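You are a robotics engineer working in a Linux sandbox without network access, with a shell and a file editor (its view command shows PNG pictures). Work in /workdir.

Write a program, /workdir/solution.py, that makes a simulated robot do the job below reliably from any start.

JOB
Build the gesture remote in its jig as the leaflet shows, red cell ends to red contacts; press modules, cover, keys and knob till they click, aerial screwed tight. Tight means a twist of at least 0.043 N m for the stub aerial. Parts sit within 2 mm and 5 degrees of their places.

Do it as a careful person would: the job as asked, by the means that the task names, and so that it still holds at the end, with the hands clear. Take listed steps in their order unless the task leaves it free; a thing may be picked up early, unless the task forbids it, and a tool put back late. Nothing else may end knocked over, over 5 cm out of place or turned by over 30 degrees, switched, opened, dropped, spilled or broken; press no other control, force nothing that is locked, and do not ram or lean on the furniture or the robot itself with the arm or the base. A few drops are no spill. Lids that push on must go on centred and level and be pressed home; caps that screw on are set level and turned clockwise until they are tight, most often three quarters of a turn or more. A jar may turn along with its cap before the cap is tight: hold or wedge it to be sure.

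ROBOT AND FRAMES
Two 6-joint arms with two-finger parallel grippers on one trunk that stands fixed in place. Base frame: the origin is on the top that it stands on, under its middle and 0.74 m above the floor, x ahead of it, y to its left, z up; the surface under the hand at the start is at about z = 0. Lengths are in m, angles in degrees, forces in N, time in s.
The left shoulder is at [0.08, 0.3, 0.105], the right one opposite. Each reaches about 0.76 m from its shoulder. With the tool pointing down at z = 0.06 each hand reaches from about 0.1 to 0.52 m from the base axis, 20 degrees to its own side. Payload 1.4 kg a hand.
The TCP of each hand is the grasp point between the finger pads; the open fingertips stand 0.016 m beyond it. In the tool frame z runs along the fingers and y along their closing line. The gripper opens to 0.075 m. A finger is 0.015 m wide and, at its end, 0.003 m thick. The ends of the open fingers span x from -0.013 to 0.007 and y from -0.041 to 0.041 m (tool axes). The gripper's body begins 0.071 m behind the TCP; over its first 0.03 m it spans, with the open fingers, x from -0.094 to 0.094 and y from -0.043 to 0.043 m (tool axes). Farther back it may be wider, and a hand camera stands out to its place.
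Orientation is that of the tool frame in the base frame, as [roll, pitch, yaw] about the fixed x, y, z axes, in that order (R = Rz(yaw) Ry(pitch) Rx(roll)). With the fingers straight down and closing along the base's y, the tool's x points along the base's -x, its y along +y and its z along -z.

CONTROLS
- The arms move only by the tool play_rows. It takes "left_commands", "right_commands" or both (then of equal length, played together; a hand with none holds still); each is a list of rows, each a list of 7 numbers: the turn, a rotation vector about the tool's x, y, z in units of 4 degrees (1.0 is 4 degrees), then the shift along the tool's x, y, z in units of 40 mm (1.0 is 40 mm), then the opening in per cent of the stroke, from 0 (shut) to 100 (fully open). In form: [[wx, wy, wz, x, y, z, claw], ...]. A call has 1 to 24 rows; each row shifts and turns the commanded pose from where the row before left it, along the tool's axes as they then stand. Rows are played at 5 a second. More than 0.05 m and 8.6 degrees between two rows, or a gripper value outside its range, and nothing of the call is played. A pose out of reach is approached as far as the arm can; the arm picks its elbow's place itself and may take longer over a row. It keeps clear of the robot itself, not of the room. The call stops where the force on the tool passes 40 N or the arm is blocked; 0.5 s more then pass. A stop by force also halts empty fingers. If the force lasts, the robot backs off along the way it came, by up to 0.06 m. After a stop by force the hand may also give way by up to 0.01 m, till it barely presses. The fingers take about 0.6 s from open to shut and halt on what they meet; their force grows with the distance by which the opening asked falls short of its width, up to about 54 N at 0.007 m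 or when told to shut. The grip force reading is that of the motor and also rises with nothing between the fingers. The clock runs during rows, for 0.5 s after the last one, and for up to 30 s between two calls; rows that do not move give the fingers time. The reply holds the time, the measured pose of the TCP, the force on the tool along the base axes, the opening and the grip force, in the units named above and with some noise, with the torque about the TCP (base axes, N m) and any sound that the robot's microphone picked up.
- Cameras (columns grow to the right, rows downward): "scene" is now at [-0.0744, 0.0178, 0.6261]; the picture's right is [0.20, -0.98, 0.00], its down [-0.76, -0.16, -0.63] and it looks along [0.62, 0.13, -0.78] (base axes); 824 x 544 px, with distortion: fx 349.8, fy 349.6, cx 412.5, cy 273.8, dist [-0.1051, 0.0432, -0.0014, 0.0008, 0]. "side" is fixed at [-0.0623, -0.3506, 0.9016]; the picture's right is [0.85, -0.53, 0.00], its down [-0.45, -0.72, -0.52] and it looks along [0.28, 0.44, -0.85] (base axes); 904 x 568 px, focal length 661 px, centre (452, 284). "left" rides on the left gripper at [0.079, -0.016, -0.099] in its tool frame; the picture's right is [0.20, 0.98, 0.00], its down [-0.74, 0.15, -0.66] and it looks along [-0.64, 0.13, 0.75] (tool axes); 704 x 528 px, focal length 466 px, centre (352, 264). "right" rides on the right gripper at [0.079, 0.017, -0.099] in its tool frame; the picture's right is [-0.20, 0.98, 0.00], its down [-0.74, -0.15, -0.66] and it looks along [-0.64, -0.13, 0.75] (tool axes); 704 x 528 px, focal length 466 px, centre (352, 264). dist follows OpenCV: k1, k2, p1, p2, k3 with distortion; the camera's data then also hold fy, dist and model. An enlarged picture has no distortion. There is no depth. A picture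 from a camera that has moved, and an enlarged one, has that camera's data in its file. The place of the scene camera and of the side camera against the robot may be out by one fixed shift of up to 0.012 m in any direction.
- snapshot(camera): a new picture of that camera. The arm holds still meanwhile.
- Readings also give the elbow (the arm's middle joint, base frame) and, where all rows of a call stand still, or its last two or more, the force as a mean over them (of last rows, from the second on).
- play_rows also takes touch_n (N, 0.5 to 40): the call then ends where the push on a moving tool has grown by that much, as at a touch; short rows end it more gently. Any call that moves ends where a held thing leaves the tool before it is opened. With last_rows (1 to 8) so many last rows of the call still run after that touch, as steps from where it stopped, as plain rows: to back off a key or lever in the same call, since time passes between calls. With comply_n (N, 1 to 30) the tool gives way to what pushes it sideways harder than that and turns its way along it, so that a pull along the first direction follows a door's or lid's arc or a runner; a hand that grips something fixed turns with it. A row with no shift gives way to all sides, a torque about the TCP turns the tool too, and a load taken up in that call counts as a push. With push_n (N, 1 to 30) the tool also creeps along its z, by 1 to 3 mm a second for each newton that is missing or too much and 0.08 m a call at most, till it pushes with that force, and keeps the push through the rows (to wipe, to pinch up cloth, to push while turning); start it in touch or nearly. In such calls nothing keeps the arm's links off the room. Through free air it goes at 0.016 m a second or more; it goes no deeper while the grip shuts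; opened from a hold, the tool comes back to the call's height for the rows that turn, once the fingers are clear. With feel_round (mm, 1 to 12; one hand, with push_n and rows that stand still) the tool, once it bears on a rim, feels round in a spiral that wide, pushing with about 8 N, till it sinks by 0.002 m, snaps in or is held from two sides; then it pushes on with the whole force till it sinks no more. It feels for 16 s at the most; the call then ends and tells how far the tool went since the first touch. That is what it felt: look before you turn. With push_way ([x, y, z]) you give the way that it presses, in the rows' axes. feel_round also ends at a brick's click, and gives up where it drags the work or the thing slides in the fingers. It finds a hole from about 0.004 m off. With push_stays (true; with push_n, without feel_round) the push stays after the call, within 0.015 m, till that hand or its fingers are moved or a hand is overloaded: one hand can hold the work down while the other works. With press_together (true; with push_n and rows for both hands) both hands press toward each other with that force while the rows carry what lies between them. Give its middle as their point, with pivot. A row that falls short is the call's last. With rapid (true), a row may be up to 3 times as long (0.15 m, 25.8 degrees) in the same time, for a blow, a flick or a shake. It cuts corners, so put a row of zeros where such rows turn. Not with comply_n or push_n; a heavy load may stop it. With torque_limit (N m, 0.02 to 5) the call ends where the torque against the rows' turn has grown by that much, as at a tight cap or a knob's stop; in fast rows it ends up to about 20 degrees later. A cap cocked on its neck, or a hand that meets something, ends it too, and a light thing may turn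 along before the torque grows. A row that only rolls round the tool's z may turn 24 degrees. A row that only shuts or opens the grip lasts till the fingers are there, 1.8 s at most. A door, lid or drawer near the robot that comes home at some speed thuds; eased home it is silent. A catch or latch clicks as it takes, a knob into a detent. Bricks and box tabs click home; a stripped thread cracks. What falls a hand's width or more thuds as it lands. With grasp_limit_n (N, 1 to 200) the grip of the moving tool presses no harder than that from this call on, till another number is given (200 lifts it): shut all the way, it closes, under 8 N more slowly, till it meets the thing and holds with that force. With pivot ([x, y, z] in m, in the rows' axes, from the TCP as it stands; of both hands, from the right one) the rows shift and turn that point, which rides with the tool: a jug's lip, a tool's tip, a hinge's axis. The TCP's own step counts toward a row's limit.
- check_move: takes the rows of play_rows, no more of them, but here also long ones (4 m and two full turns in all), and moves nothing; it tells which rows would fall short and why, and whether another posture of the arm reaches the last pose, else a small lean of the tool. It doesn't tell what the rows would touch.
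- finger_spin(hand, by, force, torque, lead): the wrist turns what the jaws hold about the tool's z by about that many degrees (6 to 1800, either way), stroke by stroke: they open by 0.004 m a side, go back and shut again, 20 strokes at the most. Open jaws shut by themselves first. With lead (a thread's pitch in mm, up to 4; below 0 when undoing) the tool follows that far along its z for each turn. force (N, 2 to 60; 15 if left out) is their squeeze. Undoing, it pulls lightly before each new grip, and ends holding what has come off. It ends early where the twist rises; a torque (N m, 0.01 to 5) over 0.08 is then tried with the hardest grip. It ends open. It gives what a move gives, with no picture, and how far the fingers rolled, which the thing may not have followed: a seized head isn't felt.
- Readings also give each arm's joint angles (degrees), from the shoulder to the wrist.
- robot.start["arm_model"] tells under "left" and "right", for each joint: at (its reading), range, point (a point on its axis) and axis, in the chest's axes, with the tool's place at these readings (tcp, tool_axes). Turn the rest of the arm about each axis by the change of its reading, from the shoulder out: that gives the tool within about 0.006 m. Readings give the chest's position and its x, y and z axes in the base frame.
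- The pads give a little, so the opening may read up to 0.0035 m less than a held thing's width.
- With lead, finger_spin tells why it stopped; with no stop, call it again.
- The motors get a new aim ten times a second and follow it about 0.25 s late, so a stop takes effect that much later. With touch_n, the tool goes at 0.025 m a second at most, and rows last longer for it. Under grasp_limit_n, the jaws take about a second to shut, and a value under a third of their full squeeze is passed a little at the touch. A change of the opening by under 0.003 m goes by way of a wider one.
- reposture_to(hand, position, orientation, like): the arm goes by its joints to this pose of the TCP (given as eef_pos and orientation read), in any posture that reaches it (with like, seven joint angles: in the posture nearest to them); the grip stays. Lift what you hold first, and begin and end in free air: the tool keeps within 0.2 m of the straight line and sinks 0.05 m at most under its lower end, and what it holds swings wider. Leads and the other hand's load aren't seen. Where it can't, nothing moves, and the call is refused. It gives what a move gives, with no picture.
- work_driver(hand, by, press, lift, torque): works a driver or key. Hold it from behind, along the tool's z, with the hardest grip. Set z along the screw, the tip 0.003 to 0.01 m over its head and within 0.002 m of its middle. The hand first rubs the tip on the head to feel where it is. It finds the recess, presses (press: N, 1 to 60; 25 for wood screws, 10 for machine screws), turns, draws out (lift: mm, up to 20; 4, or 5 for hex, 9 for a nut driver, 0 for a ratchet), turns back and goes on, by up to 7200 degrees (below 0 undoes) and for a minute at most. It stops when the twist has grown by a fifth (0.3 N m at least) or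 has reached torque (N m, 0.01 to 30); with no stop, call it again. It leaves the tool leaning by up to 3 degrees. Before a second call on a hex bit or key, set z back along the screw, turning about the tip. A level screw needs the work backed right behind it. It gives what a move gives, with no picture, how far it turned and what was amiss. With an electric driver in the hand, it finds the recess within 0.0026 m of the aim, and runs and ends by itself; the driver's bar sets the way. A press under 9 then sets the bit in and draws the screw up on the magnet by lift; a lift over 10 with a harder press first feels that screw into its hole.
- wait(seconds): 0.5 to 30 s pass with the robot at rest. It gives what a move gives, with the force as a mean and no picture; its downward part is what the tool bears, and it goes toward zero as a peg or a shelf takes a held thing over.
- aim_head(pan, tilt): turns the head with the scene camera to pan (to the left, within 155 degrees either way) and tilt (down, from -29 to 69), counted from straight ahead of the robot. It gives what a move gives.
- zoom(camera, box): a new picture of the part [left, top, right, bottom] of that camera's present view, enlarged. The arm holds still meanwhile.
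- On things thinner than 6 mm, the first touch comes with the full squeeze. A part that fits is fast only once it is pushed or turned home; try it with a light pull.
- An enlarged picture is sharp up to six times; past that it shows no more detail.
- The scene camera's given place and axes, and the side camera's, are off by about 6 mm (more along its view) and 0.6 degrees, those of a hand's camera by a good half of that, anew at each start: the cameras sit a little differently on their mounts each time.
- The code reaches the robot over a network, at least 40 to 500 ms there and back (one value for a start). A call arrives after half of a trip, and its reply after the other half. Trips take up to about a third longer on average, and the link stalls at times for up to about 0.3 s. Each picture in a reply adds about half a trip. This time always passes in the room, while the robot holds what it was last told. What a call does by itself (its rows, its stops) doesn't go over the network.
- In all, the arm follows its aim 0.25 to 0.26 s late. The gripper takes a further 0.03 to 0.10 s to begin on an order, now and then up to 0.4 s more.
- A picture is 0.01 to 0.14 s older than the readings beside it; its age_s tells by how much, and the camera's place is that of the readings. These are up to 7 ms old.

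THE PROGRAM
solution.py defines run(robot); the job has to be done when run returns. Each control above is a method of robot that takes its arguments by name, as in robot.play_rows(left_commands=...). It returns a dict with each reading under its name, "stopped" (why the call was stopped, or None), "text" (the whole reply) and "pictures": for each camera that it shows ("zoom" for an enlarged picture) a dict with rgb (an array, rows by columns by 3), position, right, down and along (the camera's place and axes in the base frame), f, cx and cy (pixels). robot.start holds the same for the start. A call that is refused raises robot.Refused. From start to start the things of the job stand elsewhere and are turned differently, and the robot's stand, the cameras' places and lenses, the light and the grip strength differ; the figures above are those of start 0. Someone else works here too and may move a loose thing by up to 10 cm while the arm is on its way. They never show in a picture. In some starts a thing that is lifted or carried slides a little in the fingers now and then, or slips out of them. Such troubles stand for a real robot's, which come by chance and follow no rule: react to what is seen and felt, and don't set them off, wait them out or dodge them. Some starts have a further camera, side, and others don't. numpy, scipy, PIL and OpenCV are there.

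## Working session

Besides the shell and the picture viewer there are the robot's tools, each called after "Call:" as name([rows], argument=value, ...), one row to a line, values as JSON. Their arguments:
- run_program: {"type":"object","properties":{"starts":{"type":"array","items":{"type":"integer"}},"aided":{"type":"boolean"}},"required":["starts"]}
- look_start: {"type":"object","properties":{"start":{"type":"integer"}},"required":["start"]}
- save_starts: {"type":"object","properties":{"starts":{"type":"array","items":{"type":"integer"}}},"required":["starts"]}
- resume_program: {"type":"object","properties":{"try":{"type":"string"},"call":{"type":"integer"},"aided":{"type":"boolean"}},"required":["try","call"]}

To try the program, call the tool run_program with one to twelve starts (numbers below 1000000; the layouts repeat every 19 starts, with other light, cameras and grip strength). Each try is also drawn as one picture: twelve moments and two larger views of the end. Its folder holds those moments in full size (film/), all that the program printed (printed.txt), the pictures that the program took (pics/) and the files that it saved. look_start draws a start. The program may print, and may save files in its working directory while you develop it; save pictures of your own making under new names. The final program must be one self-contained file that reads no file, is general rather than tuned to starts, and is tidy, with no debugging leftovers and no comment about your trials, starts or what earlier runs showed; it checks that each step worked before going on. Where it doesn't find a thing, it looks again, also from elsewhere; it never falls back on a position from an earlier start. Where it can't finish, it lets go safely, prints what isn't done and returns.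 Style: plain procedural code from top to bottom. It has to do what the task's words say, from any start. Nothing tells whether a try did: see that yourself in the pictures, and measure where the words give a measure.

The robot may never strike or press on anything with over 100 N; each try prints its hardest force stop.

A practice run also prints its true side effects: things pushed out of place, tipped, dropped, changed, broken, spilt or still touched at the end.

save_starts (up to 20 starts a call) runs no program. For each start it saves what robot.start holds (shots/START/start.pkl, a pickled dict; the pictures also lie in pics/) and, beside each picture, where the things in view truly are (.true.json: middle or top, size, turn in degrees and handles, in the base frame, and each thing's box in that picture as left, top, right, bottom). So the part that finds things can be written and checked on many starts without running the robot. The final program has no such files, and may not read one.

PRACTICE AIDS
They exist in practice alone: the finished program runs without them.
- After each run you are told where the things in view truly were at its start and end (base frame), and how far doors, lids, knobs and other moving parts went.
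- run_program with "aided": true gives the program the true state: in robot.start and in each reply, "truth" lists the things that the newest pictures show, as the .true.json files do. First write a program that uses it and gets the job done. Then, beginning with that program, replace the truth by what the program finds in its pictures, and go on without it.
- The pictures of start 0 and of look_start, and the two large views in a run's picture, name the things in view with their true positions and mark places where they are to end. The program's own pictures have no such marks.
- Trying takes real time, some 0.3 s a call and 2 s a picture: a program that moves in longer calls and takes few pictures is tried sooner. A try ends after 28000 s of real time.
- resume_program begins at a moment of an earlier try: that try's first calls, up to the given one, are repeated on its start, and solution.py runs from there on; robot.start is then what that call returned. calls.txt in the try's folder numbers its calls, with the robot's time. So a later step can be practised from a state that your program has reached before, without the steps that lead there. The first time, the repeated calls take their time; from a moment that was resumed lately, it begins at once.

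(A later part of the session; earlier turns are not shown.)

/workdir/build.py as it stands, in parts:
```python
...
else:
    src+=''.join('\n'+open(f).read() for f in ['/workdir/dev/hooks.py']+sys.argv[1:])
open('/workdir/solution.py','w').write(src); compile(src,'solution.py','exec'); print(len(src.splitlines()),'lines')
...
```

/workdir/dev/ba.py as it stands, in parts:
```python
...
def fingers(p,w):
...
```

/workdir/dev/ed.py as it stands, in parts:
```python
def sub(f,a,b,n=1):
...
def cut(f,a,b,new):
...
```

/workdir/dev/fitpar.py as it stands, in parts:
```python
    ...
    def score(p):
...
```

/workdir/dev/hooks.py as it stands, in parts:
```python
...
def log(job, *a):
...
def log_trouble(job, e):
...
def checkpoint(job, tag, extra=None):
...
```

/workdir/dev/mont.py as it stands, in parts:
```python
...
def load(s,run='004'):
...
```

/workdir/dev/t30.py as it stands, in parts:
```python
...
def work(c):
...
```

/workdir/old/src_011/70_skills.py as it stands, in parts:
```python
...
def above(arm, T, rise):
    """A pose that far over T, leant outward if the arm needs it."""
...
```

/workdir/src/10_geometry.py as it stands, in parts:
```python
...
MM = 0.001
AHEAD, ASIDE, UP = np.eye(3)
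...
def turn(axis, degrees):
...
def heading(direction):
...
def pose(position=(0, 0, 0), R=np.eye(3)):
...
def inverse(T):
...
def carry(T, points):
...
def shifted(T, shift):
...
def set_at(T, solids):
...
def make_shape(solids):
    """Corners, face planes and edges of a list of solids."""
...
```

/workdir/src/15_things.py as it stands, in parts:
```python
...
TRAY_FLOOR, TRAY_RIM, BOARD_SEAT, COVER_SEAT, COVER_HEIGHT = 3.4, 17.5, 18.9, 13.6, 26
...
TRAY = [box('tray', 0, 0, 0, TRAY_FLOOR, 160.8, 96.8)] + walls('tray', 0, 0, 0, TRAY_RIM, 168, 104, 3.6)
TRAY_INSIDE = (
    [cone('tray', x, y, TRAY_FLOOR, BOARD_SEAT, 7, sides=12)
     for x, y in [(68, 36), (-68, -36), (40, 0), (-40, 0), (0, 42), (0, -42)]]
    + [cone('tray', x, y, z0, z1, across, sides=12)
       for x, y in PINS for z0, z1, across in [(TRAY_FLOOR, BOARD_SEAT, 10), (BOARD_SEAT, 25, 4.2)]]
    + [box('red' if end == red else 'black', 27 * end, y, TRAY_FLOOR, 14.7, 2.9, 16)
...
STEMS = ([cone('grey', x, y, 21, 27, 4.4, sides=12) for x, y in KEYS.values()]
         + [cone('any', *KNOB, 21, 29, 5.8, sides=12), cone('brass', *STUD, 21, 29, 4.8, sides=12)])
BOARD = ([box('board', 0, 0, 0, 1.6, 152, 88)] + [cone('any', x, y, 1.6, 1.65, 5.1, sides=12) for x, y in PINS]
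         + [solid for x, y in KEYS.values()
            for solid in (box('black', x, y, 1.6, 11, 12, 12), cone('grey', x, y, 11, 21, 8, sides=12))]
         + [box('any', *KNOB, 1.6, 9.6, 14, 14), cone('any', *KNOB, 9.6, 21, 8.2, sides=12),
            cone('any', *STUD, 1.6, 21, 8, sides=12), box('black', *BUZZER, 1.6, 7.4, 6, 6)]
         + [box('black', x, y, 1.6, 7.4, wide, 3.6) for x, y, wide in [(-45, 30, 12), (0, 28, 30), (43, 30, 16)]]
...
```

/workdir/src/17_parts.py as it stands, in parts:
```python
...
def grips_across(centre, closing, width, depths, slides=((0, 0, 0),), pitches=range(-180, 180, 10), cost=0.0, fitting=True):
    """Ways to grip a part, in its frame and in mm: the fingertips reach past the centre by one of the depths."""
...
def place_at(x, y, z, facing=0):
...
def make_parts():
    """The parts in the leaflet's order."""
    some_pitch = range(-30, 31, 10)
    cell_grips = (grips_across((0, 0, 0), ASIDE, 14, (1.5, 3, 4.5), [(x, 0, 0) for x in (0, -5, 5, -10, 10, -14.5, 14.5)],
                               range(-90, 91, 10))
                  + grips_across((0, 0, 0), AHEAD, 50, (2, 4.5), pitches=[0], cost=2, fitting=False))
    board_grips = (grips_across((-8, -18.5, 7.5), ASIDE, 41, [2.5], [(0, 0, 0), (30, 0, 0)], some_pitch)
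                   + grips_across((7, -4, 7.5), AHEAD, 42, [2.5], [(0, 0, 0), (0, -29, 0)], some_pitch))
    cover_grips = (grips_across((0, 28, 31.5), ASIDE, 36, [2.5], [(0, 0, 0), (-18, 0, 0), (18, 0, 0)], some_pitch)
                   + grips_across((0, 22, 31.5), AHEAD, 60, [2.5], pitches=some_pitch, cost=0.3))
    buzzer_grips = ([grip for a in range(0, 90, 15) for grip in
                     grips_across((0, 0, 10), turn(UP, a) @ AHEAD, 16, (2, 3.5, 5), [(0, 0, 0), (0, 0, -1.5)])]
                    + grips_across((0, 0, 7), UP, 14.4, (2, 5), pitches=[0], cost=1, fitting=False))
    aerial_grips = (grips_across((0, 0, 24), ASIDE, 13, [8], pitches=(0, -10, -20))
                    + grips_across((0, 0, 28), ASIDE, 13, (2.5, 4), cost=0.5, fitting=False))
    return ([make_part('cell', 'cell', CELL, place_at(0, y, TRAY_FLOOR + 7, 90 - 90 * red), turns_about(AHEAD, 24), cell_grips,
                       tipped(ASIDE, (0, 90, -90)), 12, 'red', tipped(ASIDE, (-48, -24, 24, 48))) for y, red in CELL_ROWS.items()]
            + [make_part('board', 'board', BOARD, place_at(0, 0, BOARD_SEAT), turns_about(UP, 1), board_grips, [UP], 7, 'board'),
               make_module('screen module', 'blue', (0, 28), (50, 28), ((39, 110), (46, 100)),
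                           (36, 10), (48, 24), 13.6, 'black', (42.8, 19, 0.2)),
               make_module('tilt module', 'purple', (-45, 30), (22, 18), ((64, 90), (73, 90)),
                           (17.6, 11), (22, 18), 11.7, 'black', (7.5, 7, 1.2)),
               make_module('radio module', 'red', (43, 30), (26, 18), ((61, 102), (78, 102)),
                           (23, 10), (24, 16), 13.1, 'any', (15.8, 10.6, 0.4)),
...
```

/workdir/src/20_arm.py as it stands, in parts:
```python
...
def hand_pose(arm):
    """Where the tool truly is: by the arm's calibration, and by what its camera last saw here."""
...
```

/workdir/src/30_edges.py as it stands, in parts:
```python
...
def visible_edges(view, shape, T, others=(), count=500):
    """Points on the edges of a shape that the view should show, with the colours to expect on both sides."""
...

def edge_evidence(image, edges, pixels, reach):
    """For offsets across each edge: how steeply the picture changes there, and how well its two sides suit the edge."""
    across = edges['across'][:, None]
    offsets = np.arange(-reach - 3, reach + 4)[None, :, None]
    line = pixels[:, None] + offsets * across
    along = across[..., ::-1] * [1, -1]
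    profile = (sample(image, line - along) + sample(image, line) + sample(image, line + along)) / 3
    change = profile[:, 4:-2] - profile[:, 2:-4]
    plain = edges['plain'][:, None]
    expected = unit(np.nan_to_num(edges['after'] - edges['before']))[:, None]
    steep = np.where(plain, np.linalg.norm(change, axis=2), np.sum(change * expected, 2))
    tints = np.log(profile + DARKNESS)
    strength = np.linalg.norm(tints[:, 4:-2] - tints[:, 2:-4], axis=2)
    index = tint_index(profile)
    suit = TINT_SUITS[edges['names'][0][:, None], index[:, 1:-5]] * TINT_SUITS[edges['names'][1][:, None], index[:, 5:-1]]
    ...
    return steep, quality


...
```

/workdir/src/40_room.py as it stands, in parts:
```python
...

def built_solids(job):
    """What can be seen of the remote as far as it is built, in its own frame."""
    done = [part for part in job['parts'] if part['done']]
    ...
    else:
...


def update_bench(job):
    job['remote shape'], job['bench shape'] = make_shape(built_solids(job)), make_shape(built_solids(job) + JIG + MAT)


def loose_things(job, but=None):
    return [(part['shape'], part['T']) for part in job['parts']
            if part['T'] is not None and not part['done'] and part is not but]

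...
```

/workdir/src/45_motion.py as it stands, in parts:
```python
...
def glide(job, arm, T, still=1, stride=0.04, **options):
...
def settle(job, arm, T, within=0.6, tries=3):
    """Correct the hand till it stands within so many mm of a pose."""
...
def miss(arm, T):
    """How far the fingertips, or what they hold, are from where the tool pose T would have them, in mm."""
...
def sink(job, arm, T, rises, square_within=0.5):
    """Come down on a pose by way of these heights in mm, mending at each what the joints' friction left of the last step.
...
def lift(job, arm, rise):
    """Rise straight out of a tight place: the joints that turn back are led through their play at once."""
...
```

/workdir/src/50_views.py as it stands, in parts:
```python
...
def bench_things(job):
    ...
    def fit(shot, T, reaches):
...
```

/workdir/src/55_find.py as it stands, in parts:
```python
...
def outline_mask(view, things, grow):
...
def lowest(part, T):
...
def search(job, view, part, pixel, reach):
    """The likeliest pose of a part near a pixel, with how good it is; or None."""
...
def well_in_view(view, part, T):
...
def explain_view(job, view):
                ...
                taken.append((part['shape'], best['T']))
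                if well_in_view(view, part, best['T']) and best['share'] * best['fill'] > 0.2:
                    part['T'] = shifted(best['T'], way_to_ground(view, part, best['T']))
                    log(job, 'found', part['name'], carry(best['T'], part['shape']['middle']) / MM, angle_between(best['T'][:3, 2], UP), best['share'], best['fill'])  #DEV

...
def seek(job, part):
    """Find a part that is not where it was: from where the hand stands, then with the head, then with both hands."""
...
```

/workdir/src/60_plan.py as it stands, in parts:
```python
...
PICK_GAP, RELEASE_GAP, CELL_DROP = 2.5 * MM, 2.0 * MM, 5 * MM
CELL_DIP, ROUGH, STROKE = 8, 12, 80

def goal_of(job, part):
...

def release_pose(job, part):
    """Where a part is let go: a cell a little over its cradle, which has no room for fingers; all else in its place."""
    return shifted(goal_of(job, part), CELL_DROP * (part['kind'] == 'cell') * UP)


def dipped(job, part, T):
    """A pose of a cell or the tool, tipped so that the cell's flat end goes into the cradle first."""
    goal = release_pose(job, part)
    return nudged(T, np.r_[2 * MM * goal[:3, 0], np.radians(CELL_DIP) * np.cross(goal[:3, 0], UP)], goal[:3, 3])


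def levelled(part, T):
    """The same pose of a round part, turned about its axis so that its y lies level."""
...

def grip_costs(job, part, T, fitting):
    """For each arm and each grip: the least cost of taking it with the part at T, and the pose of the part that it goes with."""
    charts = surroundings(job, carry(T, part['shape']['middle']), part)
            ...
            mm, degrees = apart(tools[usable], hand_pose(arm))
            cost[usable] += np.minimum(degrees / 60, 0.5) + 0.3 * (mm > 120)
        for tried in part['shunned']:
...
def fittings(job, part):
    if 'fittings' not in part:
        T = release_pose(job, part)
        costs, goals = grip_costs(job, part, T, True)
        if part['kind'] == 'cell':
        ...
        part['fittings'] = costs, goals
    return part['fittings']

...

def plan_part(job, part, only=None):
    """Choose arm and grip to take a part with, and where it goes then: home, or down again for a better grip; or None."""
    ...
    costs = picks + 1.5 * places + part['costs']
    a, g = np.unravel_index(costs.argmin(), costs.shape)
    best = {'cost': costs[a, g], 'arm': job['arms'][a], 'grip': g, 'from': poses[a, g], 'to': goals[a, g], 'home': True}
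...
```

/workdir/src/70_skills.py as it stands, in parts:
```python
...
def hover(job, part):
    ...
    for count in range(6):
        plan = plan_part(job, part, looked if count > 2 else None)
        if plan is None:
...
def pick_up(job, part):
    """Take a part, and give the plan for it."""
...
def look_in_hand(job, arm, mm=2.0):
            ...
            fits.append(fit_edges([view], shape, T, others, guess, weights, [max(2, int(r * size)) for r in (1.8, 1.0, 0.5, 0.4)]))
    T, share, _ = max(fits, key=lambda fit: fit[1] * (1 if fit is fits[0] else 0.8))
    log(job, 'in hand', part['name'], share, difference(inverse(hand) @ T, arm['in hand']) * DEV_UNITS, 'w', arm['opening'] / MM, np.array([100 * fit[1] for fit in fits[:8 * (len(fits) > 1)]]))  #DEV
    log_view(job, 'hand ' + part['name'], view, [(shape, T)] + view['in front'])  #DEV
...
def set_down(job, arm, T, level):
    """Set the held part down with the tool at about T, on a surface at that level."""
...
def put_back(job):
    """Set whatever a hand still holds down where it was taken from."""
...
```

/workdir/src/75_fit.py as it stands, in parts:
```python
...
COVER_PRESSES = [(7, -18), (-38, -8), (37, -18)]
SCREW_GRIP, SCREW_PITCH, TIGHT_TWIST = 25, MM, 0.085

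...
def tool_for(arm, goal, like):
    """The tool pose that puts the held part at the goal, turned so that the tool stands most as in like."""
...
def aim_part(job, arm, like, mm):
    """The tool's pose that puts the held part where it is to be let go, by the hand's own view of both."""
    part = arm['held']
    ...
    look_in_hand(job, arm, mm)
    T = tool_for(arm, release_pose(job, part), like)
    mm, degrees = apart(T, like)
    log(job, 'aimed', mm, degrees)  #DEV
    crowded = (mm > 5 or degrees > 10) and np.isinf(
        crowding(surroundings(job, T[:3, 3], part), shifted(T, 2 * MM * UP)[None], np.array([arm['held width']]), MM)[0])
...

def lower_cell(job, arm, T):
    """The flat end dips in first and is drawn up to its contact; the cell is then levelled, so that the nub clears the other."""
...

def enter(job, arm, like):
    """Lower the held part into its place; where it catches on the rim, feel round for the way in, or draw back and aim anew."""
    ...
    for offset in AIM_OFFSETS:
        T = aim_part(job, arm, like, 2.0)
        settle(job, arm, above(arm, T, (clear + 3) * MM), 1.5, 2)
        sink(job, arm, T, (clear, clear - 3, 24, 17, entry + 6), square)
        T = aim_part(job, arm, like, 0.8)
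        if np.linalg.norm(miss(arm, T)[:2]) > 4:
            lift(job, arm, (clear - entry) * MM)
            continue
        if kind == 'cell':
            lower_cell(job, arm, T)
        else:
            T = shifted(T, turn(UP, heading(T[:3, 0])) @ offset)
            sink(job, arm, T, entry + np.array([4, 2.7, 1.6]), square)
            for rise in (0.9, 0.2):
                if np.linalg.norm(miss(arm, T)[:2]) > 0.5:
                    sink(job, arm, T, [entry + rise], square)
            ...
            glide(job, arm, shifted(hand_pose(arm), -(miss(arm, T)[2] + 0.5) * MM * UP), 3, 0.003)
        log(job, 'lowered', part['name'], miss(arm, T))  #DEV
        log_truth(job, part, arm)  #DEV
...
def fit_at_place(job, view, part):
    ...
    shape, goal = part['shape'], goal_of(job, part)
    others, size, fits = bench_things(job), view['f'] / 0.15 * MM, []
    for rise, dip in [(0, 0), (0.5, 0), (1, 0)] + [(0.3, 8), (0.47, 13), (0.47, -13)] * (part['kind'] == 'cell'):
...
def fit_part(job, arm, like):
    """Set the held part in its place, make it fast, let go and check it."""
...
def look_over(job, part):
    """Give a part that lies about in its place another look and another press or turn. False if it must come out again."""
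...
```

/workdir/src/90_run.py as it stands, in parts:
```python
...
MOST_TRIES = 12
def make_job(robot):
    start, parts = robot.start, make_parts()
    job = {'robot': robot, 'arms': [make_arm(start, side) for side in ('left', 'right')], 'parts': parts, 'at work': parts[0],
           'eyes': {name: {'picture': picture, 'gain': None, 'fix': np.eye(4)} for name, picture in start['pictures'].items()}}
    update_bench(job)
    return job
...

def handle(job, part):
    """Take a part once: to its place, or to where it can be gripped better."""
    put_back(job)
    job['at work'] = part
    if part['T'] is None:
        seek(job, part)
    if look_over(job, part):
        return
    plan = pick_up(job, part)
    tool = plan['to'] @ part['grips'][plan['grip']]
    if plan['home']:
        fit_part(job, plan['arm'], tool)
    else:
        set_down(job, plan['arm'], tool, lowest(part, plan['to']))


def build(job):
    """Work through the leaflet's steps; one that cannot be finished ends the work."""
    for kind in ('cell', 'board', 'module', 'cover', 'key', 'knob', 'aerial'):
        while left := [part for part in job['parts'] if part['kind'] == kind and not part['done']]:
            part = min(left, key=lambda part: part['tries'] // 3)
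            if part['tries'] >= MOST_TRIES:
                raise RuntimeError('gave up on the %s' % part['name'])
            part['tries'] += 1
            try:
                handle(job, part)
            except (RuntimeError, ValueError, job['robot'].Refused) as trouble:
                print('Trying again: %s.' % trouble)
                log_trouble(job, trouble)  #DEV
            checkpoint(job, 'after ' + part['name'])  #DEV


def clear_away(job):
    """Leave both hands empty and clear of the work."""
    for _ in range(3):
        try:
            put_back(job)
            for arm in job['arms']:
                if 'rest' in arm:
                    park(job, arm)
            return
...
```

```bash
cd /workdir && cat > dev/t31.py <<'EOF'
import pickle,numpy as np,collections
R=pickle.load(open('/tmp/ih.pkl','rb'))
# cols: mm,deg from true; mm,deg from guess; share, area, fill, n
def ev(name,score):
    bad=[collections.Counter(),collections.Counter()]; 
    for f,n,o in R:
        for k in (0,1):
            c=o[k]; s=score(c); i=s.argmax()
            if c[i,1]>7 or c[i,0]>4.5: bad[k][n.split()[0] if 'key' not in n else 'key']+=1
    print('%-28s'%name,sum(bad[0].values()),dict(bad[0]),'|',sum(bad[1].values()),dict(bad[1]))
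first=np.r_[1,[0]*7]
print(collections.Counter(n for f,n,o in R))
ev('oracle',lambda c:-(c[:,1]/7)**2-(c[:,0]/4.5)**2)
ev('now',lambda c:c[:,4]*(0.8+0.2*first))
ev('share*pen',lambda c:c[:,4]*(0.85+0.15*first)*(1-c[:,3]/100))
ev('met',lambda c:c[:,4]*c[:,7]*(0.85+0.15*first))
for k in (0.1,0.2): ev('met-%g'%k,lambda c:(c[:,4]-k)*c[:,7]*(0.85+0.15*first))
for w in (0.3,0.6,1):
  ev('share+%g fill'%w,lambda c:(c[:,4]+w*c[:,6])*(0.9+0.1*first))
  ev('share+%g area'%w,lambda c:(c[:,4]+w*c[:,5]/max(np.abs(c[:,5]).max(),1))*(0.9+0.1*first))
  ev('met+%g area'%w,lambda c:(c[:,4]*c[:,7]/c[:,7].max()+w*c[:,5]/max(np.abs(c[:,5]).max(),1))*(0.9+0.1*first))
for f,n,o in R:
    if o[0][(o[0][:,4]*(0.8+0.2*first)).argmax(),1]>7:
        print(f); print(np.round(o[0],2))
EOF
python dev/t31.py
```

```text
Counter({'radio module': 35, 'cell': 25, 'tilt module': 20, 'screen module': 18, 'board': 15, 'green key': 5, 'knob': 4, 'buzzer': 2, 'yellow key': 1})
oracle                       0 {} | 4 {'tilt': 1, 'cell': 1, 'buzzer': 1, 'knob': 1}
now                          2 {'tilt': 1, 'radio': 1} | 20 {'screen': 2, 'key': 2, 'radio': 7, 'tilt': 5, 'cell': 2, 'buzzer': 1, 'knob': 1}
share*pen                    0 {} | 35 {'cell': 5, 'screen': 3, 'tilt': 10, 'radio': 13, 'key': 2, 'buzzer': 1, 'knob': 1}
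met                          0 {} | 11 {'key': 1, 'radio': 3, 'tilt': 4, 'cell': 1, 'buzzer': 1, 'knob': 1}
met-0.1                      0 {} | 9 {'radio': 3, 'tilt': 3, 'cell': 1, 'buzzer': 1, 'knob': 1}
met-0.2                      3 {'tilt': 1, 'radio': 2} | 8 {'radio': 3, 'tilt': 2, 'cell': 1, 'buzzer': 1, 'knob': 1}
share+0.3 fill               7 {'tilt': 2, 'radio': 5} | 17 {'radio': 7, 'key': 1, 'tilt': 5, 'cell': 2, 'buzzer': 1, 'knob': 1}
share+0.3 area               6 {'tilt': 2, 'radio': 4} | 15 {'key': 2, 'tilt': 4, 'radio': 5, 'cell': 2, 'buzzer': 1, 'knob': 1}
met+0.3 area                 2 {'tilt': 1, 'radio': 1} | 13 {'key': 1, 'tilt': 5, 'radio': 4, 'cell': 1, 'buzzer': 1, 'knob': 1}
share+0.6 fill               8 {'tilt': 3, 'radio': 5} | 21 {'radio': 7, 'key': 2, 'tilt': 6, 'cell': 2, 'screen': 2, 'buzzer': 1, 'knob': 1}
share+0.6 area               6 {'tilt': 3, 'radio': 3} | 20 {'screen': 2, 'tilt': 7, 'key': 2, 'radio': 5, 'cell': 2, 'buzzer': 1, 'knob': 1}
met+0.6 area                 5 {'screen': 1, 'tilt': 1, 'radio': 3} | 19 {'screen': 2, 'key': 3, 'tilt': 6, 'radio': 4, 'cell': 2, 'buzzer': 1, 'knob': 1}
share+1 fill                 12 {'screen': 1, 'tilt': 4, 'radio': 7} | 28 {'screen': 5, 'tilt': 8, 'radio': 7, 'key': 3, 'cell': 3, 'buzzer': 1, 'knob': 1}
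share+1 area                 7 {'screen': 1, 'tilt': 3, 'radio': 3} | 24 {'screen': 2, 'tilt': 9, 'key': 3, 'radio': 5, 'cell': 3, 'buzzer': 1, 'knob': 1}
met+1 area                   6 {'screen': 1, 'tilt': 2, 'radio': 3} | 23 {'screen': 2, 'tilt': 9, 'key': 3, 'radio': 4, 'cell': 3, 'buzzer': 1, 'knob': 1}
/workdir/runs/025_start79/v/063_hand_tilt_module.pkl
[[  2.43   0.93   2.43   0.93   0.31 135.04   0.42 119.29]
 [  1.47   2.04   1.47   2.04   0.33 144.25   0.45 106.73]
 [  2.38   0.96   2.38   0.96   0.31 136.91   0.42 118.87]
 [  2.88  11.67   2.88  11.67   0.28 102.8    0.35 115.33]
 [ 11.78  27.7   11.78  27.7    0.42 152.42   0.41  84.37]
 [  9.38  23.62   9.38  23.62   0.26  91.36   0.33  99.54]
 [  8.05  40.45   8.05  40.45   0.25  59.34   0.16  87.03]
 [  7.59  47.7    7.59  47.7    0.23  32.28   0.18  89.53]]
/workdir/runs/025_start92/v/089_hand_radio_module.pkl
[[ 1.9300e+00  1.6100e+00  1.9300e+00  1.6100e+00  3.4000e-01  8.7850e+01
   2.6000e-01  1.5035e+02]
 [ 1.9400e+00  1.5600e+00  1.9400e+00  1.5600e+00  3.3000e-01  8.8240e+01
   2.6000e-01  1.5117e+02]
 [ 2.0700e+00  1.6600e+00  2.0700e+00  1.6600e+00  3.4000e-01  8.8160e+01
   2.6000e-01  1.5151e+02]
 [ 2.1200e+00  1.6900e+00  2.1200e+00  1.6900e+00  3.3000e-01  8.8060e+01
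   2.6000e-01  1.5146e+02]
 [ 2.0400e+00  2.2200e+00  2.0400e+00  2.2200e+00  3.5000e-01  8.0700e+01
   2.3000e-01  1.5311e+02]
 [ 9.3000e+00  2.8400e+01  9.3000e+00  2.8400e+01  4.3000e-01  1.4101e+02
   6.0000e-01  1.1772e+02]
 [ 1.0580e+01  4.3930e+01  1.0580e+01  4.3930e+01  2.4000e-01 -3.6800e+00
  -1.0000e-02  1.3309e+02]
 [ 1.2090e+01  4.3260e+01  1.2090e+01  4.3260e+01  2.1000e-01  1.0767e+02
   4.7000e-01  1.0482e+02]]
```

```bash
cd /workdir && f(){ grep -v '  search\|checkp\|  view' runs/025_start$1/log.txt | awk -v a=$2 -v b=$3 '$1>=a && $1<=b' | cut -c1-${4:-130}; echo; }; f 82 528 552 230; f 78 972 987; f 85 540 556; f 94 255 270; f 81 505 560
```

```text
  528   86 grip 14.00 13.00 [-0.6 -0.5 0.4] gap 3.50
  540   86 locate left 0.23 [0.3 -0.5 -2.0 0.7 0.6 -0.4]
  540   86 remote 0.16 [-0.3 0.0 0.1 -0.0 -0.0 -0.4]
  540   87 in hand cell 0.41 [0.8 -0.0 -0.0 0.3 -0.8 -0.1] w 13.00 [41.3 41.1 46.7 31.7 41.4 16.2 33.5 7.6]
  540   87 aimed 0.31 0.79
  541   87    sink 19.00 [1.0 1.4 20.0] [0.6 -0.1 -0.3] F 7.00
  542   87    sink 16.00 [0.8 0.4 16.9] [0.2 -0.5 -0.3] F 6.80
  543   87    sink 13.00 [1.8 0.2 13.8] [-0.1 -0.6 -0.2] F 10.50
  543   87 locate left 0.26 [0.8 1.2 0.9 0.9 0.3 -0.2]
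  543   87 remote 0.14 [0.0 -0.1 0.1 -0.0 -0.0 0.4]
  543   87 in hand cell 0.32 [-2.0 0.4 -1.3 0.1 -9.3 2.1] w 13.00 [18.9 26.5 28.8 28.1 31.6 20.6 26.6 12.1]
  543   87 aimed 3.11 10.26
  545   87    sink 13 [2.1 0.2 15.5] [0.0 -0.4 -0.6] F 9.00
  546   87    sink 10 [2.2 0.7 14.3] [0.1 -0.4 -0.3] F 19.50
  546   87 dipped 7.88 [2.2 0.7 14.3] F 19.50
  549   87 drawn [4.9 1.7 6.1]
  551   87   reply 386 stopped in row 6 (left hand): the force on the tool passed its limit at 43 N (the readings are from after the   F [-1.3 -4.6 17.5] [-0.6 -0.3 -0.2]
  551   87 ERR 386 the left hand was stopped 

  975   77 locate right 0.00 [-0.0 0.0 0.0 -0.0 -0.0 0.0]
  975   78 look blue key (0.74 0.98) [2.6 1.4 -2.2] 0.74 15.76
  975   78 plan blue key right 1.68 True tilt 20.10 2.58 5.57  
  979   78    sink 22.00 [-1.2 -0.1 15.9] [-0.3 0.8 -0.1] F 0.50
  980   78    sink 14 [0.3 0.4 14.6] [0.0 -0.1 -0.1] F 0.70
  981   78    sink 9 [0.1 0.3 9.8] [0.1 -0.1 -0.1] F 1.40
  983   78    sink 4 [-0.7 0.4 3.6] [0.1 -0.1 -0.0] F 1.20
  984   78    sink 0 [0.9 -0.1 1.7] [0.2 -0.3 -0.2] F -3.20
  986   78    sink 0 [2.5 1.4 3.8] [0.4 -0.7 -0.2] F 0.70
  987   78 ERR 565 the fingers did not get round the blue key 
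  987   78 plan blue key right 1.81 True tilt 10.30 2.72 165.46  

  541   59   reply 417  {'heard': 'snap'} F [0.4 -0.4 -0.1] [1.2 -0.1 11.7]
  541   59 pushed 7 [-0.7 -0.1 -0.3] True
  541   59 release gap 5.00
  544   59 locate right 0.64 [-0.3 0.4 -0.7 0.1 0.1 0.2]
  544   59 remote 0.68 [0.1 0.0 -0.1 0.1 0.1 0.1]
  544   59 placed blue key [126.4 120.4 120.4] 0.77 [-0.5 -0.0 0.5 0.3 0.4 0.4] off 0.27
  544   59 DONE blue key fast True off 0.27
  544   60 plan purple key right 21.94 False tilt 15.01 237.51 93.84  (to [360.0 -295.0 26.0] 90.00)
  550   60 locate right 0.00 [0.0 0.0 0.0 -0.0 0.0 -0.0]
  550   60 look purple key (0.52 0.91) [-1.7 -2.0 -1.7] 84.44 -1.87
  550   61 plan purple key right 20.22 False tilt 15.78 2.43 2.09  (to [360.0 -295.0 26.0] 90.00)
  553   61    sink 22.00 [-1.5 2.1 24.0] [0.4 0.1 -0.2] F 1.50
  554   61    sink 14 [-1.1 0.8 15.5] [0.5 0.5 -0.4] F 5.00
  554   61    sink 9 [3.8 1.2 12.3] [1.1 -0.6 -0.3] F 16.50
  556   61 ERR 429 the fingers did not get round the purple key 
  556   61 plan purple key right 20.42 False tilt 16.17 9.76 179.64  (to [360.0 -295.0 26.0] 90.00)

  260   45 locate left 0.59 [1.9 2.1 0.2 -0.1 0.1 0.2]
  260   46 look cell (0.57 0.40) [1.7 -3.9 -4.4] 2.80 13.66
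  260   47 plan cell left 27.07 False tilt 15.88 4.46 0.84 rough (to [135.0 50.0 8.2] 3.23)
  264   47    sink 22.00 [-0.6 0.3 23.1] [-0.0 -0.2 0.0] F 1.40
  265   47    sink 14 [0.4 -0.3 14.7] [-0.0 -0.2 -0.1] F 2.10
  266   47    sink 9 [-0.1 0.3 8.8] [-0.0 -0.1 -0.0] F -0.60
  268   47    sink 4 [0.2 -1.1 4.9] [-0.0 -0.2 -0.1] F 2.60
  269   47    sink 0 [0.5 -0.1 3.6] [-0.1 -0.3 -0.1] F 15.80
  270   47 ERR 154 the fingers did not get round the cell 
  270   49 plan cell left 29.29 False tilt 30.88 3.34 179.82 rough (to [135.0 50.0 8.2] 3.23)

  510   55 locate left 0.45 [-0.2 -0.0 -0.0 0.0 0.1 0.1]
  510   55 look tilt module (0.56 0.90) [-0.8 -0.4 -6.0] 6.35 10.98
  510   55 plan tilt module left 5.20 False tilt 25.49 4.72 6.70  (to [360.0 350.0 24.9] 5.00)
  514   55    sink 22.00 [-2.4 1.9 20.3] [0.3 0.4 -0.1] F 1.20
  515   55    sink 14 [-0.1 0.1 15.4] [0.3 0.2 -0.0] F -1.30
  516   55    sink 9 [0.5 -0.1 9.1] [0.3 0.2 -0.0] F 1.70
  517   55    sink 4 [-0.2 0.1 4.5] [0.3 0.2 -0.1] F 2.20
  518   55    sink 0 [0.8 1.5 3.7] [1.1 -0.3 -0.1] F 5.10
  520   55 ERR 309 the fingers did not get round the tilt module 
  520   56 plan tilt module left 7.51 False tilt 25.49 5.02 1.07  (to [360.0 350.0 24.9] 5.00)
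  522   56 locate left 0.34 [1.3 -0.0 0.0 -0.0 -0.0 0.1]
  522   57 look tilt module (0.60 0.91) [1.9 -3.3 -0.1] 5.34 18.03
  522   57 plan tilt module left 5.89 True tilt 34.83 10.48 108.10  
  532   57 locate left 0.00 [-0.0 -0.0 0.0 -0.0 0.0 0.0]
  532   58 look tilt module (0.42 0.76) [3.9 -0.5 -0.0] 1.01 18.75
  532   58 plan tilt module left 6.04 False tilt 20.23 14.05 102.26  (to [360.0 305.0 24.9] 5.00)
  539   59 locate left 0.52 [-1.6 0.0 0.0 0.0 -0.0 0.1]
  539   59 look tilt module (0.59 0.87) [-4.5 1.3 1.8] 3.53 19.33
  539   59 plan tilt module left 4.19 True tilt 32.49 14.17 99.23  
  546   59 locate left 0.00 [-0.0 -0.0 0.0 -0.0 -0.0 0.0]
  546   60 look tilt module (0.42 0.78) [2.6 -0.1 -0.2] 1.56 18.18
  546   60 plan tilt module left 6.32 False tilt 21.40 12.24 99.14  (to [360.0 305.0 24.9] 5.00)
  553   60 locate left 0.51 [0.7 -0.0 0.0 0.0 -0.0 0.1]
  553   60 look tilt module (0.60 0.87) [-2.7 0.2 -0.7] 3.40 16.92
  553   60 plan tilt module left 4.18 True tilt 32.39 13.83 99.14  
  560   61 locate left 0.00 [-0.0 -0.0 0.0 -0.0 -0.0 0.0]
  560   61 look tilt module (0.42 0.81) [7.1 -4.1 -2.0] 0.22 16.55
  560   61 ERR 328 found no steady way to grip the tilt module 
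  560   61 plan tilt module left 5.94 False tilt 20.07 18.34 100.10  (to [360.0 305.0 24.9] 5.00)
```

```bash
cd /workdir && grep -hE 'found (aerial|buzzer|cover)' runs/02[2-5]_*/log.txt | awk '{n=NF; printf "%s %.0f %.2f; ", $4, $(n-2), $(n-1)*$n}' | fold -w 200; echo; grep -hE 'found ' runs/02[2-5]_*/log.txt | awk '{n=NF; if ($(n-1)*$n<0.3) printf "%s %.0f %.2f; ", $4, $(n-2), $(n-1)*$n}' | fold -w 200; for s in 78 80 81 84 85 87 89 90 92 94; do grep -B12 'over board' runs/025_start$s/log.txt | grep -E ' grip ' | awk -v s=$s '{printf "%s:%s ", s, $4}'; done; cat dev/ed.py; cat dev/t13.py | head -50
```

```text
cover 0 0.77; aerial 0 0.70; buzzer 0 0.81; cover 0 0.77; buzzer 0 0.30; aerial 0 0.72; cover 0 0.76; aerial 0 0.77; buzzer 0 0.68; cover 0 0.68; buzzer 0 0.72; aerial 0 0.77; cover 0 0.70; aerial 0 0
.77; buzzer 90 0.56; buzzer 86 0.22; aerial 0 0.65; buzzer 82 0.21; buzzer 82 0.70; buzzer 83 0.66; cover 0 0.64; aerial 0 0.60; buzzer 0 0.38; cover 0 0.77; aerial 90 0.31; buzzer 0 0.72; aerial 92 0
.77; cover 0 0.63; buzzer 0 0.71; aerial 0 0.64; cover 12 0.58; aerial 0 0.81; buzzer 0 0.79; cover 0 0.77; aerial 0 0.75; buzzer 0 0.68; cover 0 0.63; aerial 0 0.47; buzzer 1 0.22; cover 0 0.72; buzz
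er 0 0.75; aerial 0 0.75; buzzer 0 0.71; cover 0 0.68; buzzer 0 0.76; aerial 0 0.77; cover 0 0.72; buzzer 0 0.74; aerial 0 0.74; cover 0 0.70; cover 0 0.69; buzzer 0 0.38; aerial 0 0.65; 
buzzer 0 0.30; cell 18 0.29; cell 36 0.27; green 90 0.30; radio 103 0.22; buzzer 86 0.22; radio 176 0.22; 866 0 0.00; buzzer 82 0.21; tilt 69 0.24; screen 19 0.22; 328 0 0.00; cell 0 0.28; buzzer 1 0.
22; radio 1 0.23; cell 0 0.28; 78:41.00 78:41.00 80:41.00 81:42.00 84:41.00 85:41.00 87:42.00 89:41.00 90:41.00 90:41.00 90:42.00 92:41.00 94:41.00 def sub(f,a,b,n=1):
    f='/workdir/'+('' if '/' in f else 'src/')+f; s=open(f).read(); assert a in s,(f,a); open(f,'w').write(s.replace(a,b) if n==0 else s.replace(a,b,n))
def cut(f,a,b,new):
    f='/workdir/'+('' if '/' in f else 'src/')+f; s=open(f).read(); i=s.index(a); j=s.index(b,i+1) if b else len(s); open(f,'w').write(s[:i]+new+s[j:])
from core import *
cams=pickle.load(open('dev/cams.pkl','rb'))
NAMES={'red-tipped cell':'cell','main board':'board','remote cover':'cover','speed knob':'knob'}
def from_truth(job,truth):
    for t in truth:
        n=NAMES.get(t['name'],t['name'].replace(' cap','')); p=[p for p in job['parts'] if p['name']==n and p['T'] is None]
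        if not p: continue
        p=p[0]; tl=t['tilt']; R=turn(UP,t['yaw'])
        if n=='cell': R=R@turn(ASIDE,tl if tl<50 else 0)
        else: R=R@turn(AHEAD,tl)
        p['T']=pose(t['centre'],R)@pose(-p['shape']['middle'])
    job['parts'][-1]['T']=job['bench']@place_at(-294,-75,0)
def mock(s):
    st=pickle.load(open(f'shots/{s}/start.pkl','rb'))
    job={'arms':[make_arm(st,h) for h in('left','right')],'parts':make_parts(),'bench':cams[s,'scene'][1] if s!=5 else cams[1,'scene'][1]}
    update_bench(job); mark_out(job); from_truth(job,truth_of(s)); return job
if __name__=='__main__':
  for s in map(int,sys.argv[1:]):
    job=mock(s); out=[]; t0=time.time()
    for p in job['parts']:
        if p['T'] is None: out.append(p['name']+' unseen'); p['done']=True; update_bench(job); continue
        txt=p['name'][:6]
        for k in range(5):
            pl=plan_part(job,p)
            if pl is None: add_rough_grips(p); pl=plan_part(job,p); txt+=' rough'
            if pl is None: txt+=' FAIL'; break
            g=p['grips'][pl['grip']]; a=pl['from']@g; b=pl['to']@g
            txt+=' %s%.1f(%.0f,%.0f)'%(pl['arm']['side'][0],pl['cost'],angle_between(a[:3,2],-UP),angle_between(b[:3,2],-UP))
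            if pl['home']: break
            T=pl['to']; top,tilt=tipping(p,T[2,:3]); txt+='>%d'%tilt
            rests=carry(p['turns'],p['rests']).reshape(-1,3); r=rests[angle_between(rests,T[2,:3]).argmin()]
            z=carry(T,p['shape']['corners'])[:,2].min(); z=MAT_TOP if z>.01 else 0
            T=pose(T[:3,3],turn_between(T[:3,:3]@r,UP)@T[:3,:3]); p['T']=shifted(T,UP*(z-carry(T,p['shape']['corners'])[:,2].min()))
        if '>' in txt or 'FAIL' in txt: out.append(txt)
        p['done']=True; update_bench(job)
    print(s,'%.0fs'%(time.time()-t0),' | '.join(out))
```

```bash
cd /workdir && cp -r src /tmp/src_025 && cat > /tmp/e.py <<'EOF'
import sys; sys.path.insert(0,'/workdir/dev')
from ed import *
# --- cell entry
sub('60_plan.py',"CELL_DIP, ROUGH, STROKE = 8, 12, 80","CELL_DIP, ROUGH, STROKE = 5, 12, 80")
cut('60_plan.py','def release_pose','def levelled','''def release_pose(job, part):
    """Where a part is let go: in its place; but a cell a little higher and flat end down, as its cradle has no room for fingers."""
    return goal_of(job, part) @ (pose(CELL_DROP * UP, turn(ASIDE, -CELL_DIP)) if part['kind'] == 'cell' else np.eye(4))


def in_remote(job, part):
    """Whether a loose part lies in or on the remote."""
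    return part['T'] is not None and np.all(np.abs(carry(inverse(job['bench']) @ part['T'], part['shape']['middle'])[:2]) < [0.09, 0.058])


''')
cut('60_plan.py',"        T = release_pose(job, part)\n        costs, goals = grip_costs","    return part['fittings']","        part['fittings'] = grip_costs(job, part, release_pose(job, part), True)\n")
sub('60_plan.py','def grip_costs(job, part, T, fitting):\n    """For each arm and each grip: the least cost of taking it with the part at T, and the pose of the part that it goes with."""',
 'def grip_costs(job, part, T, fitting, inertia=1):\n    """For each arm and each grip: the least cost of taking it with the part at T, and the pose of the part that it goes with.\n\n    The greater the inertia, the more it counts that a hand is already there.\n    """')
sub('60_plan.py',"cost[usable] += np.minimum(degrees / 60, 0.5) + 0.3 * (mm > 120)","cost[usable] += inertia * (np.minimum(degrees / 60, 0.5) + 0.3 * (mm > 120))")
cut('60_plan.py','def plan_part','    a, g = np.unravel','''def plan_part(job, part, inertia=1):
    """Choose arm and grip to take a part with, and where it goes then: home, or down again for a better grip; or None.

    A part that went amiss in the open remote is rather laid aside, so that what lies under it can be checked.
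    """
    (places, goals), (picks, poses) = fittings(job, part), grip_costs(job, part, levelled(part, part['T']), False, inertia)
    costs = picks + 1.5 * places + part['costs'] + 12 * (in_remote(job, part) and len(lying_free(job)) > 0)
''')
sub('70_skills.py',"plan = plan_part(job, part, looked if count > 2 else None)","plan = plan_part(job, part, 10 if count > 2 else 1)")
# --- what is built
cut('40_room.py','def built_solids','def update_bench','''def done_parts(job, *kinds):
    return [part for part in job['parts'] if part['done'] and part['kind'] in kinds]


def lying_free(job):
    """The fitted parts that nothing holds in place as yet."""
    return [] if done_parts(job, 'cover') else done_parts(job, 'board') or done_parts(job, 'cell')


def built_solids(job):
    """What can be seen of the remote as far as it is built, in its own frame."""
    if done_parts(job, 'cover'):
        solids, shown = set_at(place_at(0, 0, BOARD_SEAT), STEMS), done_parts(job, 'cover', 'key', 'knob', 'aerial')
    else:
        solids, shown = [] if done_parts(job, 'board') else TRAY_INSIDE, lying_free(job)
    return TRAY + solids + [solid for part in shown for solid in set_at(part['place'], part['solids'])]


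''')
sub('40_room.py','''def update_bench(job):
''','''def update_bench(job):
    """Bring the shapes up to date; the board carries the modules that are on it."""
    board = next(part for part in job['parts'] if part['kind'] == 'board')
    board['solids'] = BOARD + [solid for part in done_parts(job, 'module')
                               for solid in set_at(inverse(board['place']) @ part['place'], part['solids'])]
    board['shape'] = make_shape(board['solids'])
''')
# --- entering
cut('75_fit.py','def lower_cell','def enter','''def draw_cell_in(job, arm, T):
    """Dip the cell's flat end in with room to spare, then draw it up to its contact, so that the nub clears the other."""
    redward = goal_of(job, arm['held'])[:3, 0]
    if not sink(job, arm, T, (10, 7, 4.5)):
        return False
    log(job, 'dipped', miss(arm, T), 'F', arm['borne'])  #DEV
    for along, rise in [(3.5, 3.2), (7, 1.5)]:
        glide(job, arm, shifted(T, (rise * UP - along * redward) * MM), stride=0.003)
    log(job, 'drawn', miss(arm, T))  #DEV
    return True


def lower_on(job, arm, T, entry, square):
    """Bring the held part exactly over its pins or stem, and straight down on them."""
    if not sink(job, arm, T, entry + np.array([4, 2.7, 1.6]), square):
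        return False
    for rise in (0.9, 0.2):
        if np.linalg.norm(miss(arm, T)[:2]) > 0.5:
            sink(job, arm, T, [entry + rise], square)
    log(job, 'over', arm['held']['name'], miss(arm, T))  #DEV
    glide(job, arm, shifted(hand_pose(arm), -(miss(arm, T)[2] + 0.5) * MM * UP), 3, 0.003)
    return True


''')
cut('75_fit.py',"        T = aim_part(job, arm, like, 2.0)\n","        log(job, 'lowered'","""        T = aim_part(job, arm, like, 2.0)
        settle(job, arm, above(arm, T, (clear + 3) * MM), 1.5, 2)
        free = sink(job, arm, T, (clear, clear - 3, 24, 17, entry + 6), square)
        if free:
            T = aim_part(job, arm, like, 0.8)
            if np.linalg.norm(miss(arm, T)[:2]) > 4:
                lift(job, arm, (clear - entry) * MM)
                continue
            T = shifted(T, turn(UP, heading(T[:3, 0])) @ offset)
            free = draw_cell_in(job, arm, T) if kind == 'cell' else lower_on(job, arm, T, entry, square)
        if not free and not part['fast']:
            lift(job, arm, 0.03)
            raise RuntimeError('something is in the way of the %s' % part['name'])
""")
sub('75_fit.py',"    T = tool_for(arm, release_pose(job, part), like)\n","    T = tool_for(arm, shifted(release_pose(job, part), CELL_LEAD * (part['kind'] == 'cell') * goal_of(job, part)[:3, 0]), like)\n")
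sub('75_fit.py','''"""The tool's pose that puts the held part where it is to be let go, by the hand's own view of both."""''','''"""The tool's pose to come down on with the held part, by the hand's own view of both the part and the remote."""''')
sub('75_fit.py',"SCREW_GRIP, SCREW_PITCH","CELL_LEAD = 3 * MM\nSCREW_GRIP, SCREW_PITCH")
sub('75_fit.py',"crowded = (mm > 5 or degrees > 10)","crowded = (mm > 6 or degrees > 10)")
sub('75_fit.py',"others, size, fits = bench_things(job), view['f'] / 0.15 * MM, []","others, size, fits = bench_things(job) + loose_things(job, part), view['f'] / 0.15 * MM, []")
# --- in hand
sub('70_skills.py',"    T, share, _ = max(fits, key=lambda fit: fit[1] * (1 if fit is fits[0] else 0.8))\n","    T, share, _ = max(fits, key=lambda fit: fit[1] * edge_length(view, shape, fit[0], others) * (1 if fit is fits[0] else 0.85))\n")
sub('30_edges.py','def edge_evidence','''def edge_length(view, shape, T, others):
    """How much of a shape's edges the view should show, with the faint ones counting less."""
    edges = visible_edges(view, shape, T, others + view['in front'], 5000)
    return 0.0 if edges is None else np.where(edges['plain'], 0.6, 1.0).sum()


def edge_evidence''')
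# --- finding
sub('55_find.py',"""                if well_in_view(view, part, best['T']) and best['share'] * best['fill'] > 0.2:
""","""                shared = outline_mask(view, loose_things(job), 2)[outline_mask(view, taken[-1:], 0)]
                if (well_in_view(view, part, best['T']) and shared.mean() < 0.6
                        and best['share'] * best['fill'] > (0.4 if part['kind'] == 'aerial' else 0.2)):
""")
# --- grips
sub('17_parts.py',"grips_across((-8, -18.5, 7.5), ASIDE, 41, [2.5], [(0, 0, 0), (30, 0, 0)], some_pitch)","grips_across((22, -18.5, 7.5), ASIDE, 41, [2.5], [(0, 0, 0), (-30, 0, 0)], some_pitch, 0.3)")
sub('17_parts.py',"+ grips_across((0, 0, 28), ASIDE, 13, (2.5, 4), cost=0.5, fitting=False))","+ grips_across((0, 0, 28), ASIDE, 13, (2.5, 4), cost=0.5, fitting=False)\n                    + grips_across((0, 0, 46), ASIDE, 12, (2.5, 4), cost=1, fitting=False))")
# --- the job
cut('90_run.py','def handle','def clear_away','''def handle(job, part):
    """Take a part once: to its place, or to where it can be gripped better."""
    put_back(job)
    job['at work'] = part
    if part['T'] is None:
        seek(job, part)
    if look_over(job, part):
        return
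    job['stirred'] |= bool(in_remote(job, part))
    plan = pick_up(job, part)
    tool = plan['to'] @ part['grips'][plan['grip']]
    if plan['home']:
        stirred, job['stirred'] = job['stirred'], True
        fit_part(job, plan['arm'], tool)
        job['stirred'] = stirred or not part['done']
    else:
        set_down(job, plan['arm'], tool, lowest(part, plan['to']))


def next_part(job):
    """The part to work on, in the leaflet's order, or None. After a mishap in the remote, what lies free in it is checked again."""
    left = [part for part in job['parts'] if not part['done']]
    if job['stirred'] and not any(in_remote(job, part) or part is arm['held'] for part in left for arm in job['arms']):
        job['stirred'] = False
        for part in lying_free(job):
            part['done'], part['T'] = False, goal_of(job, part)
        update_bench(job)
        return next_part(job)
    return min((part for part in left if part['kind'] == left[0]['kind']), default=None,
               key=lambda part: (part['tries'] // 3, not in_remote(job, part)))


def build(job):
    """Work through the leaflet's steps; one that cannot be finished ends the work."""
    while part := next_part(job):
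        if part['tries'] >= MOST_TRIES:
            raise RuntimeError('gave up on the %s' % part['name'])
        part['tries'] += 1
        try:
            handle(job, part)
        except (RuntimeError, ValueError, job['robot'].Refused) as trouble:
            print('Trying again: %s.' % trouble)
            log_trouble(job, trouble)  #DEV
        checkpoint(job, 'after ' + part['name'])  #DEV


''')
sub('90_run.py',"'at work': parts[0],\n","'at work': parts[0],\n           'stirred': False,\n")
EOF
python /tmp/e.py && python build.py && sed -n '/^def enter/,/^def fit_at/p' src/75_fit.py
```

```text
2441 lines
def enter(job, arm, like):
    """Lower the held part into its place; where it catches on the rim, feel round for the way in, or draw back and aim anew."""
    part = arm['held']
    kind, entry = part['kind'], (part['entry'] - CELL_DROP * (part['kind'] == 'cell')) / MM
    square, clear = 0.2 if part['shape']['radius'] > 0.05 else 0.5, 38 if kind == 'cover' else entry + 12
    travel(job, arm, above(arm, like, (clear + 5) * MM))
    checkpoint(job, 'over ' + part['name'], like)  #DEV
    for offset in AIM_OFFSETS:
        T = aim_part(job, arm, like, 2.0)
        settle(job, arm, above(arm, T, (clear + 3) * MM), 1.5, 2)
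        free = sink(job, arm, T, (clear, clear - 3, 24, 17, entry + 6), square)
        if free:
            T = aim_part(job, arm, like, 0.8)
            if np.linalg.norm(miss(arm, T)[:2]) > 4:
                lift(job, arm, (clear - entry) * MM)
                continue
            T = shifted(T, turn(UP, heading(T[:3, 0])) @ offset)
            free = draw_cell_in(job, arm, T) if kind == 'cell' else lower_on(job, arm, T, entry, square)
        if not free and not part['fast']:
            lift(job, arm, 0.03)
            raise RuntimeError('something is in the way of the %s' % part['name'])
        log(job, 'lowered', part['name'], miss(arm, T))  #DEV
        log_truth(job, part, arm)  #DEV
        if miss(arm, T)[2] > CAUGHT_ABOVE.get(kind, np.inf):
            push(job, arm, 8, feel_round=3)
            log(job, 'felt', part['name'], miss(arm, T), part['fast'], job['robot'].last['text'][:300].replace('\n', ' '))  #DEV
        if part['fast'] or miss(arm, T)[2] < CAUGHT_ABOVE.get(kind, np.inf):
            return
        lift(job, arm, (clear + 3 - miss(arm, T)[2]) * MM)
    raise RuntimeError('the %s did not go in' % part['name'])


def fit_at_place(job, view, part):
```

```bash
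cd /workdir && cat > dev/t32.py <<'EOF'
import glob,re
for d in sorted(glob.glob('/workdir/runs/02[45]_*')):
    name=None; seq=[]
    for l in open(d+'/log.txt'):
        m=re.search(r'checkpoint \d+ over (.*)',l)
        if m: name=m[1]; seq=[]
        if name and ' sink ' in l: w=l.split(); seq.append((float(w[3]),float(w[6].strip(']')),float(w[-1])))
        if name and ('aimed' in l or 'lowered' in l or ' over ' in l and 'checkp' not in l or 'dipped' in l):
            if seq and max(f-min(x[2] for x in seq[:i+1]) for i,(r,z,f) in enumerate(seq))>6: print(d[-2:],l[:5],name,seq)
            seq=[]
        if 'lowered' in l: name=None
EOF
python dev/t32.py | cut -c1-200
```

```text
58   224 cell [(11.0, 11.3, 1.5), (9.0, 8.8, 2.6), (7.5, 7.8, -0.1), (4.2, 5.8, 7.4)]
58   261 cell [(11.0, 11.7, -0.2), (9.0, 9.4, 1.4), (7.5, 8.0, 1.3), (4.2, 5.4, 7.6)]
64   254 cell [(11.0, 12.2, -2.1), (9.0, 8.2, 0.4), (7.5, 8.2, 1.3), (4.2, 7.1, 6.3)]
64   306 cell [(11.0, 9.6, 0.5), (9.0, 9.9, -1.7), (7.5, 8.1, 1.5), (4.2, 4.2, 4.8)]
78   934 cover [(8.0, 9.6, -2.2), (6.7, 8.7, 9.9), (4.9, 4.1, 6.0)]
79   530 radio module [(18.0, 19.2, 1.3), (15.0, 16.0, 3.7), (12.0, 15.3, 9.1)]
79   536 radio module [(10.0, 14.5, 16.3), (8.7, 13.1, 21.8), (7.6, 10.2, 25.7), (6.9, 7.1, 26.9), (6.2, 6.7, 26.7)]
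79   786 radio module [(18.0, 18.4, 1.7), (15.0, 16.7, -1.8), (12.0, 14.3, 4.7)]
79   792 radio module [(10.0, 14.0, 17.3), (8.7, 12.9, 18.1), (7.6, 10.4, 24.3), (6.9, 9.1, 28.5), (6.2, 5.8, 30.0)]
79   827 radio module [(18.0, 19.1, 1.4), (15.0, 15.2, 1.4), (12.0, 14.2, 8.5)]
79   832 radio module [(10.0, 14.7, 12.7), (8.7, 12.6, 24.9), (6.9, 7.7, 26.9), (6.2, 7.4, 29.3)]
79   889 radio module [(10.0, 13.0, 13.1), (8.7, 12.1, 18.3), (7.6, 11.2, 21.3), (6.9, 9.3, 25.8), (6.2, 7.1, 26.5)]
79  1047 tilt module [(18.0, 18.3, 4.5), (15.0, 16.6, 9.6), (12.0, 15.5, 11.8)]
81   449 screen module [(10.0, 10.0, -1.8), (8.7, 9.7, -2.4), (7.6, 8.3, 1.9), (6.9, 7.0, 6.3), (6.2, 6.9, 6.4)]
82   267 cell [(10.0, 9.9, 0.9), (7.0, 9.2, 10.0)]
82   301 cell [(10.0, 8.9, -0.7), (7.0, 8.0, 3.2), (4.5, 6.6, 10.3)]
82   546 cell [(13.0, 15.5, 9.0), (10.0, 14.3, 19.5)]
82   798 cell [(13.0, 10.2, 0.0), (10.0, 10.0, 0.3), (7.0, 9.0, 0.2), (4.5, 7.1, 7.5)]
82  1156 board [(19.0, 16.6, -4.8), (16.0, 17.0, -1.3), (17.0, 14.0, -0.7), (13.0, 13.0, 1.3)]
85   255 cell [(13.0, 14.1, -1.5), (10.0, 10.4, -0.5), (7.0, 6.9, 1.9), (4.5, 4.3, 4.8)]
89   560 cover [(8.0, 10.1, 1.6), (6.7, 9.5, 12.2), (4.9, 7.1, 10.8), (4.2, 6.0, 15.5)]
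```

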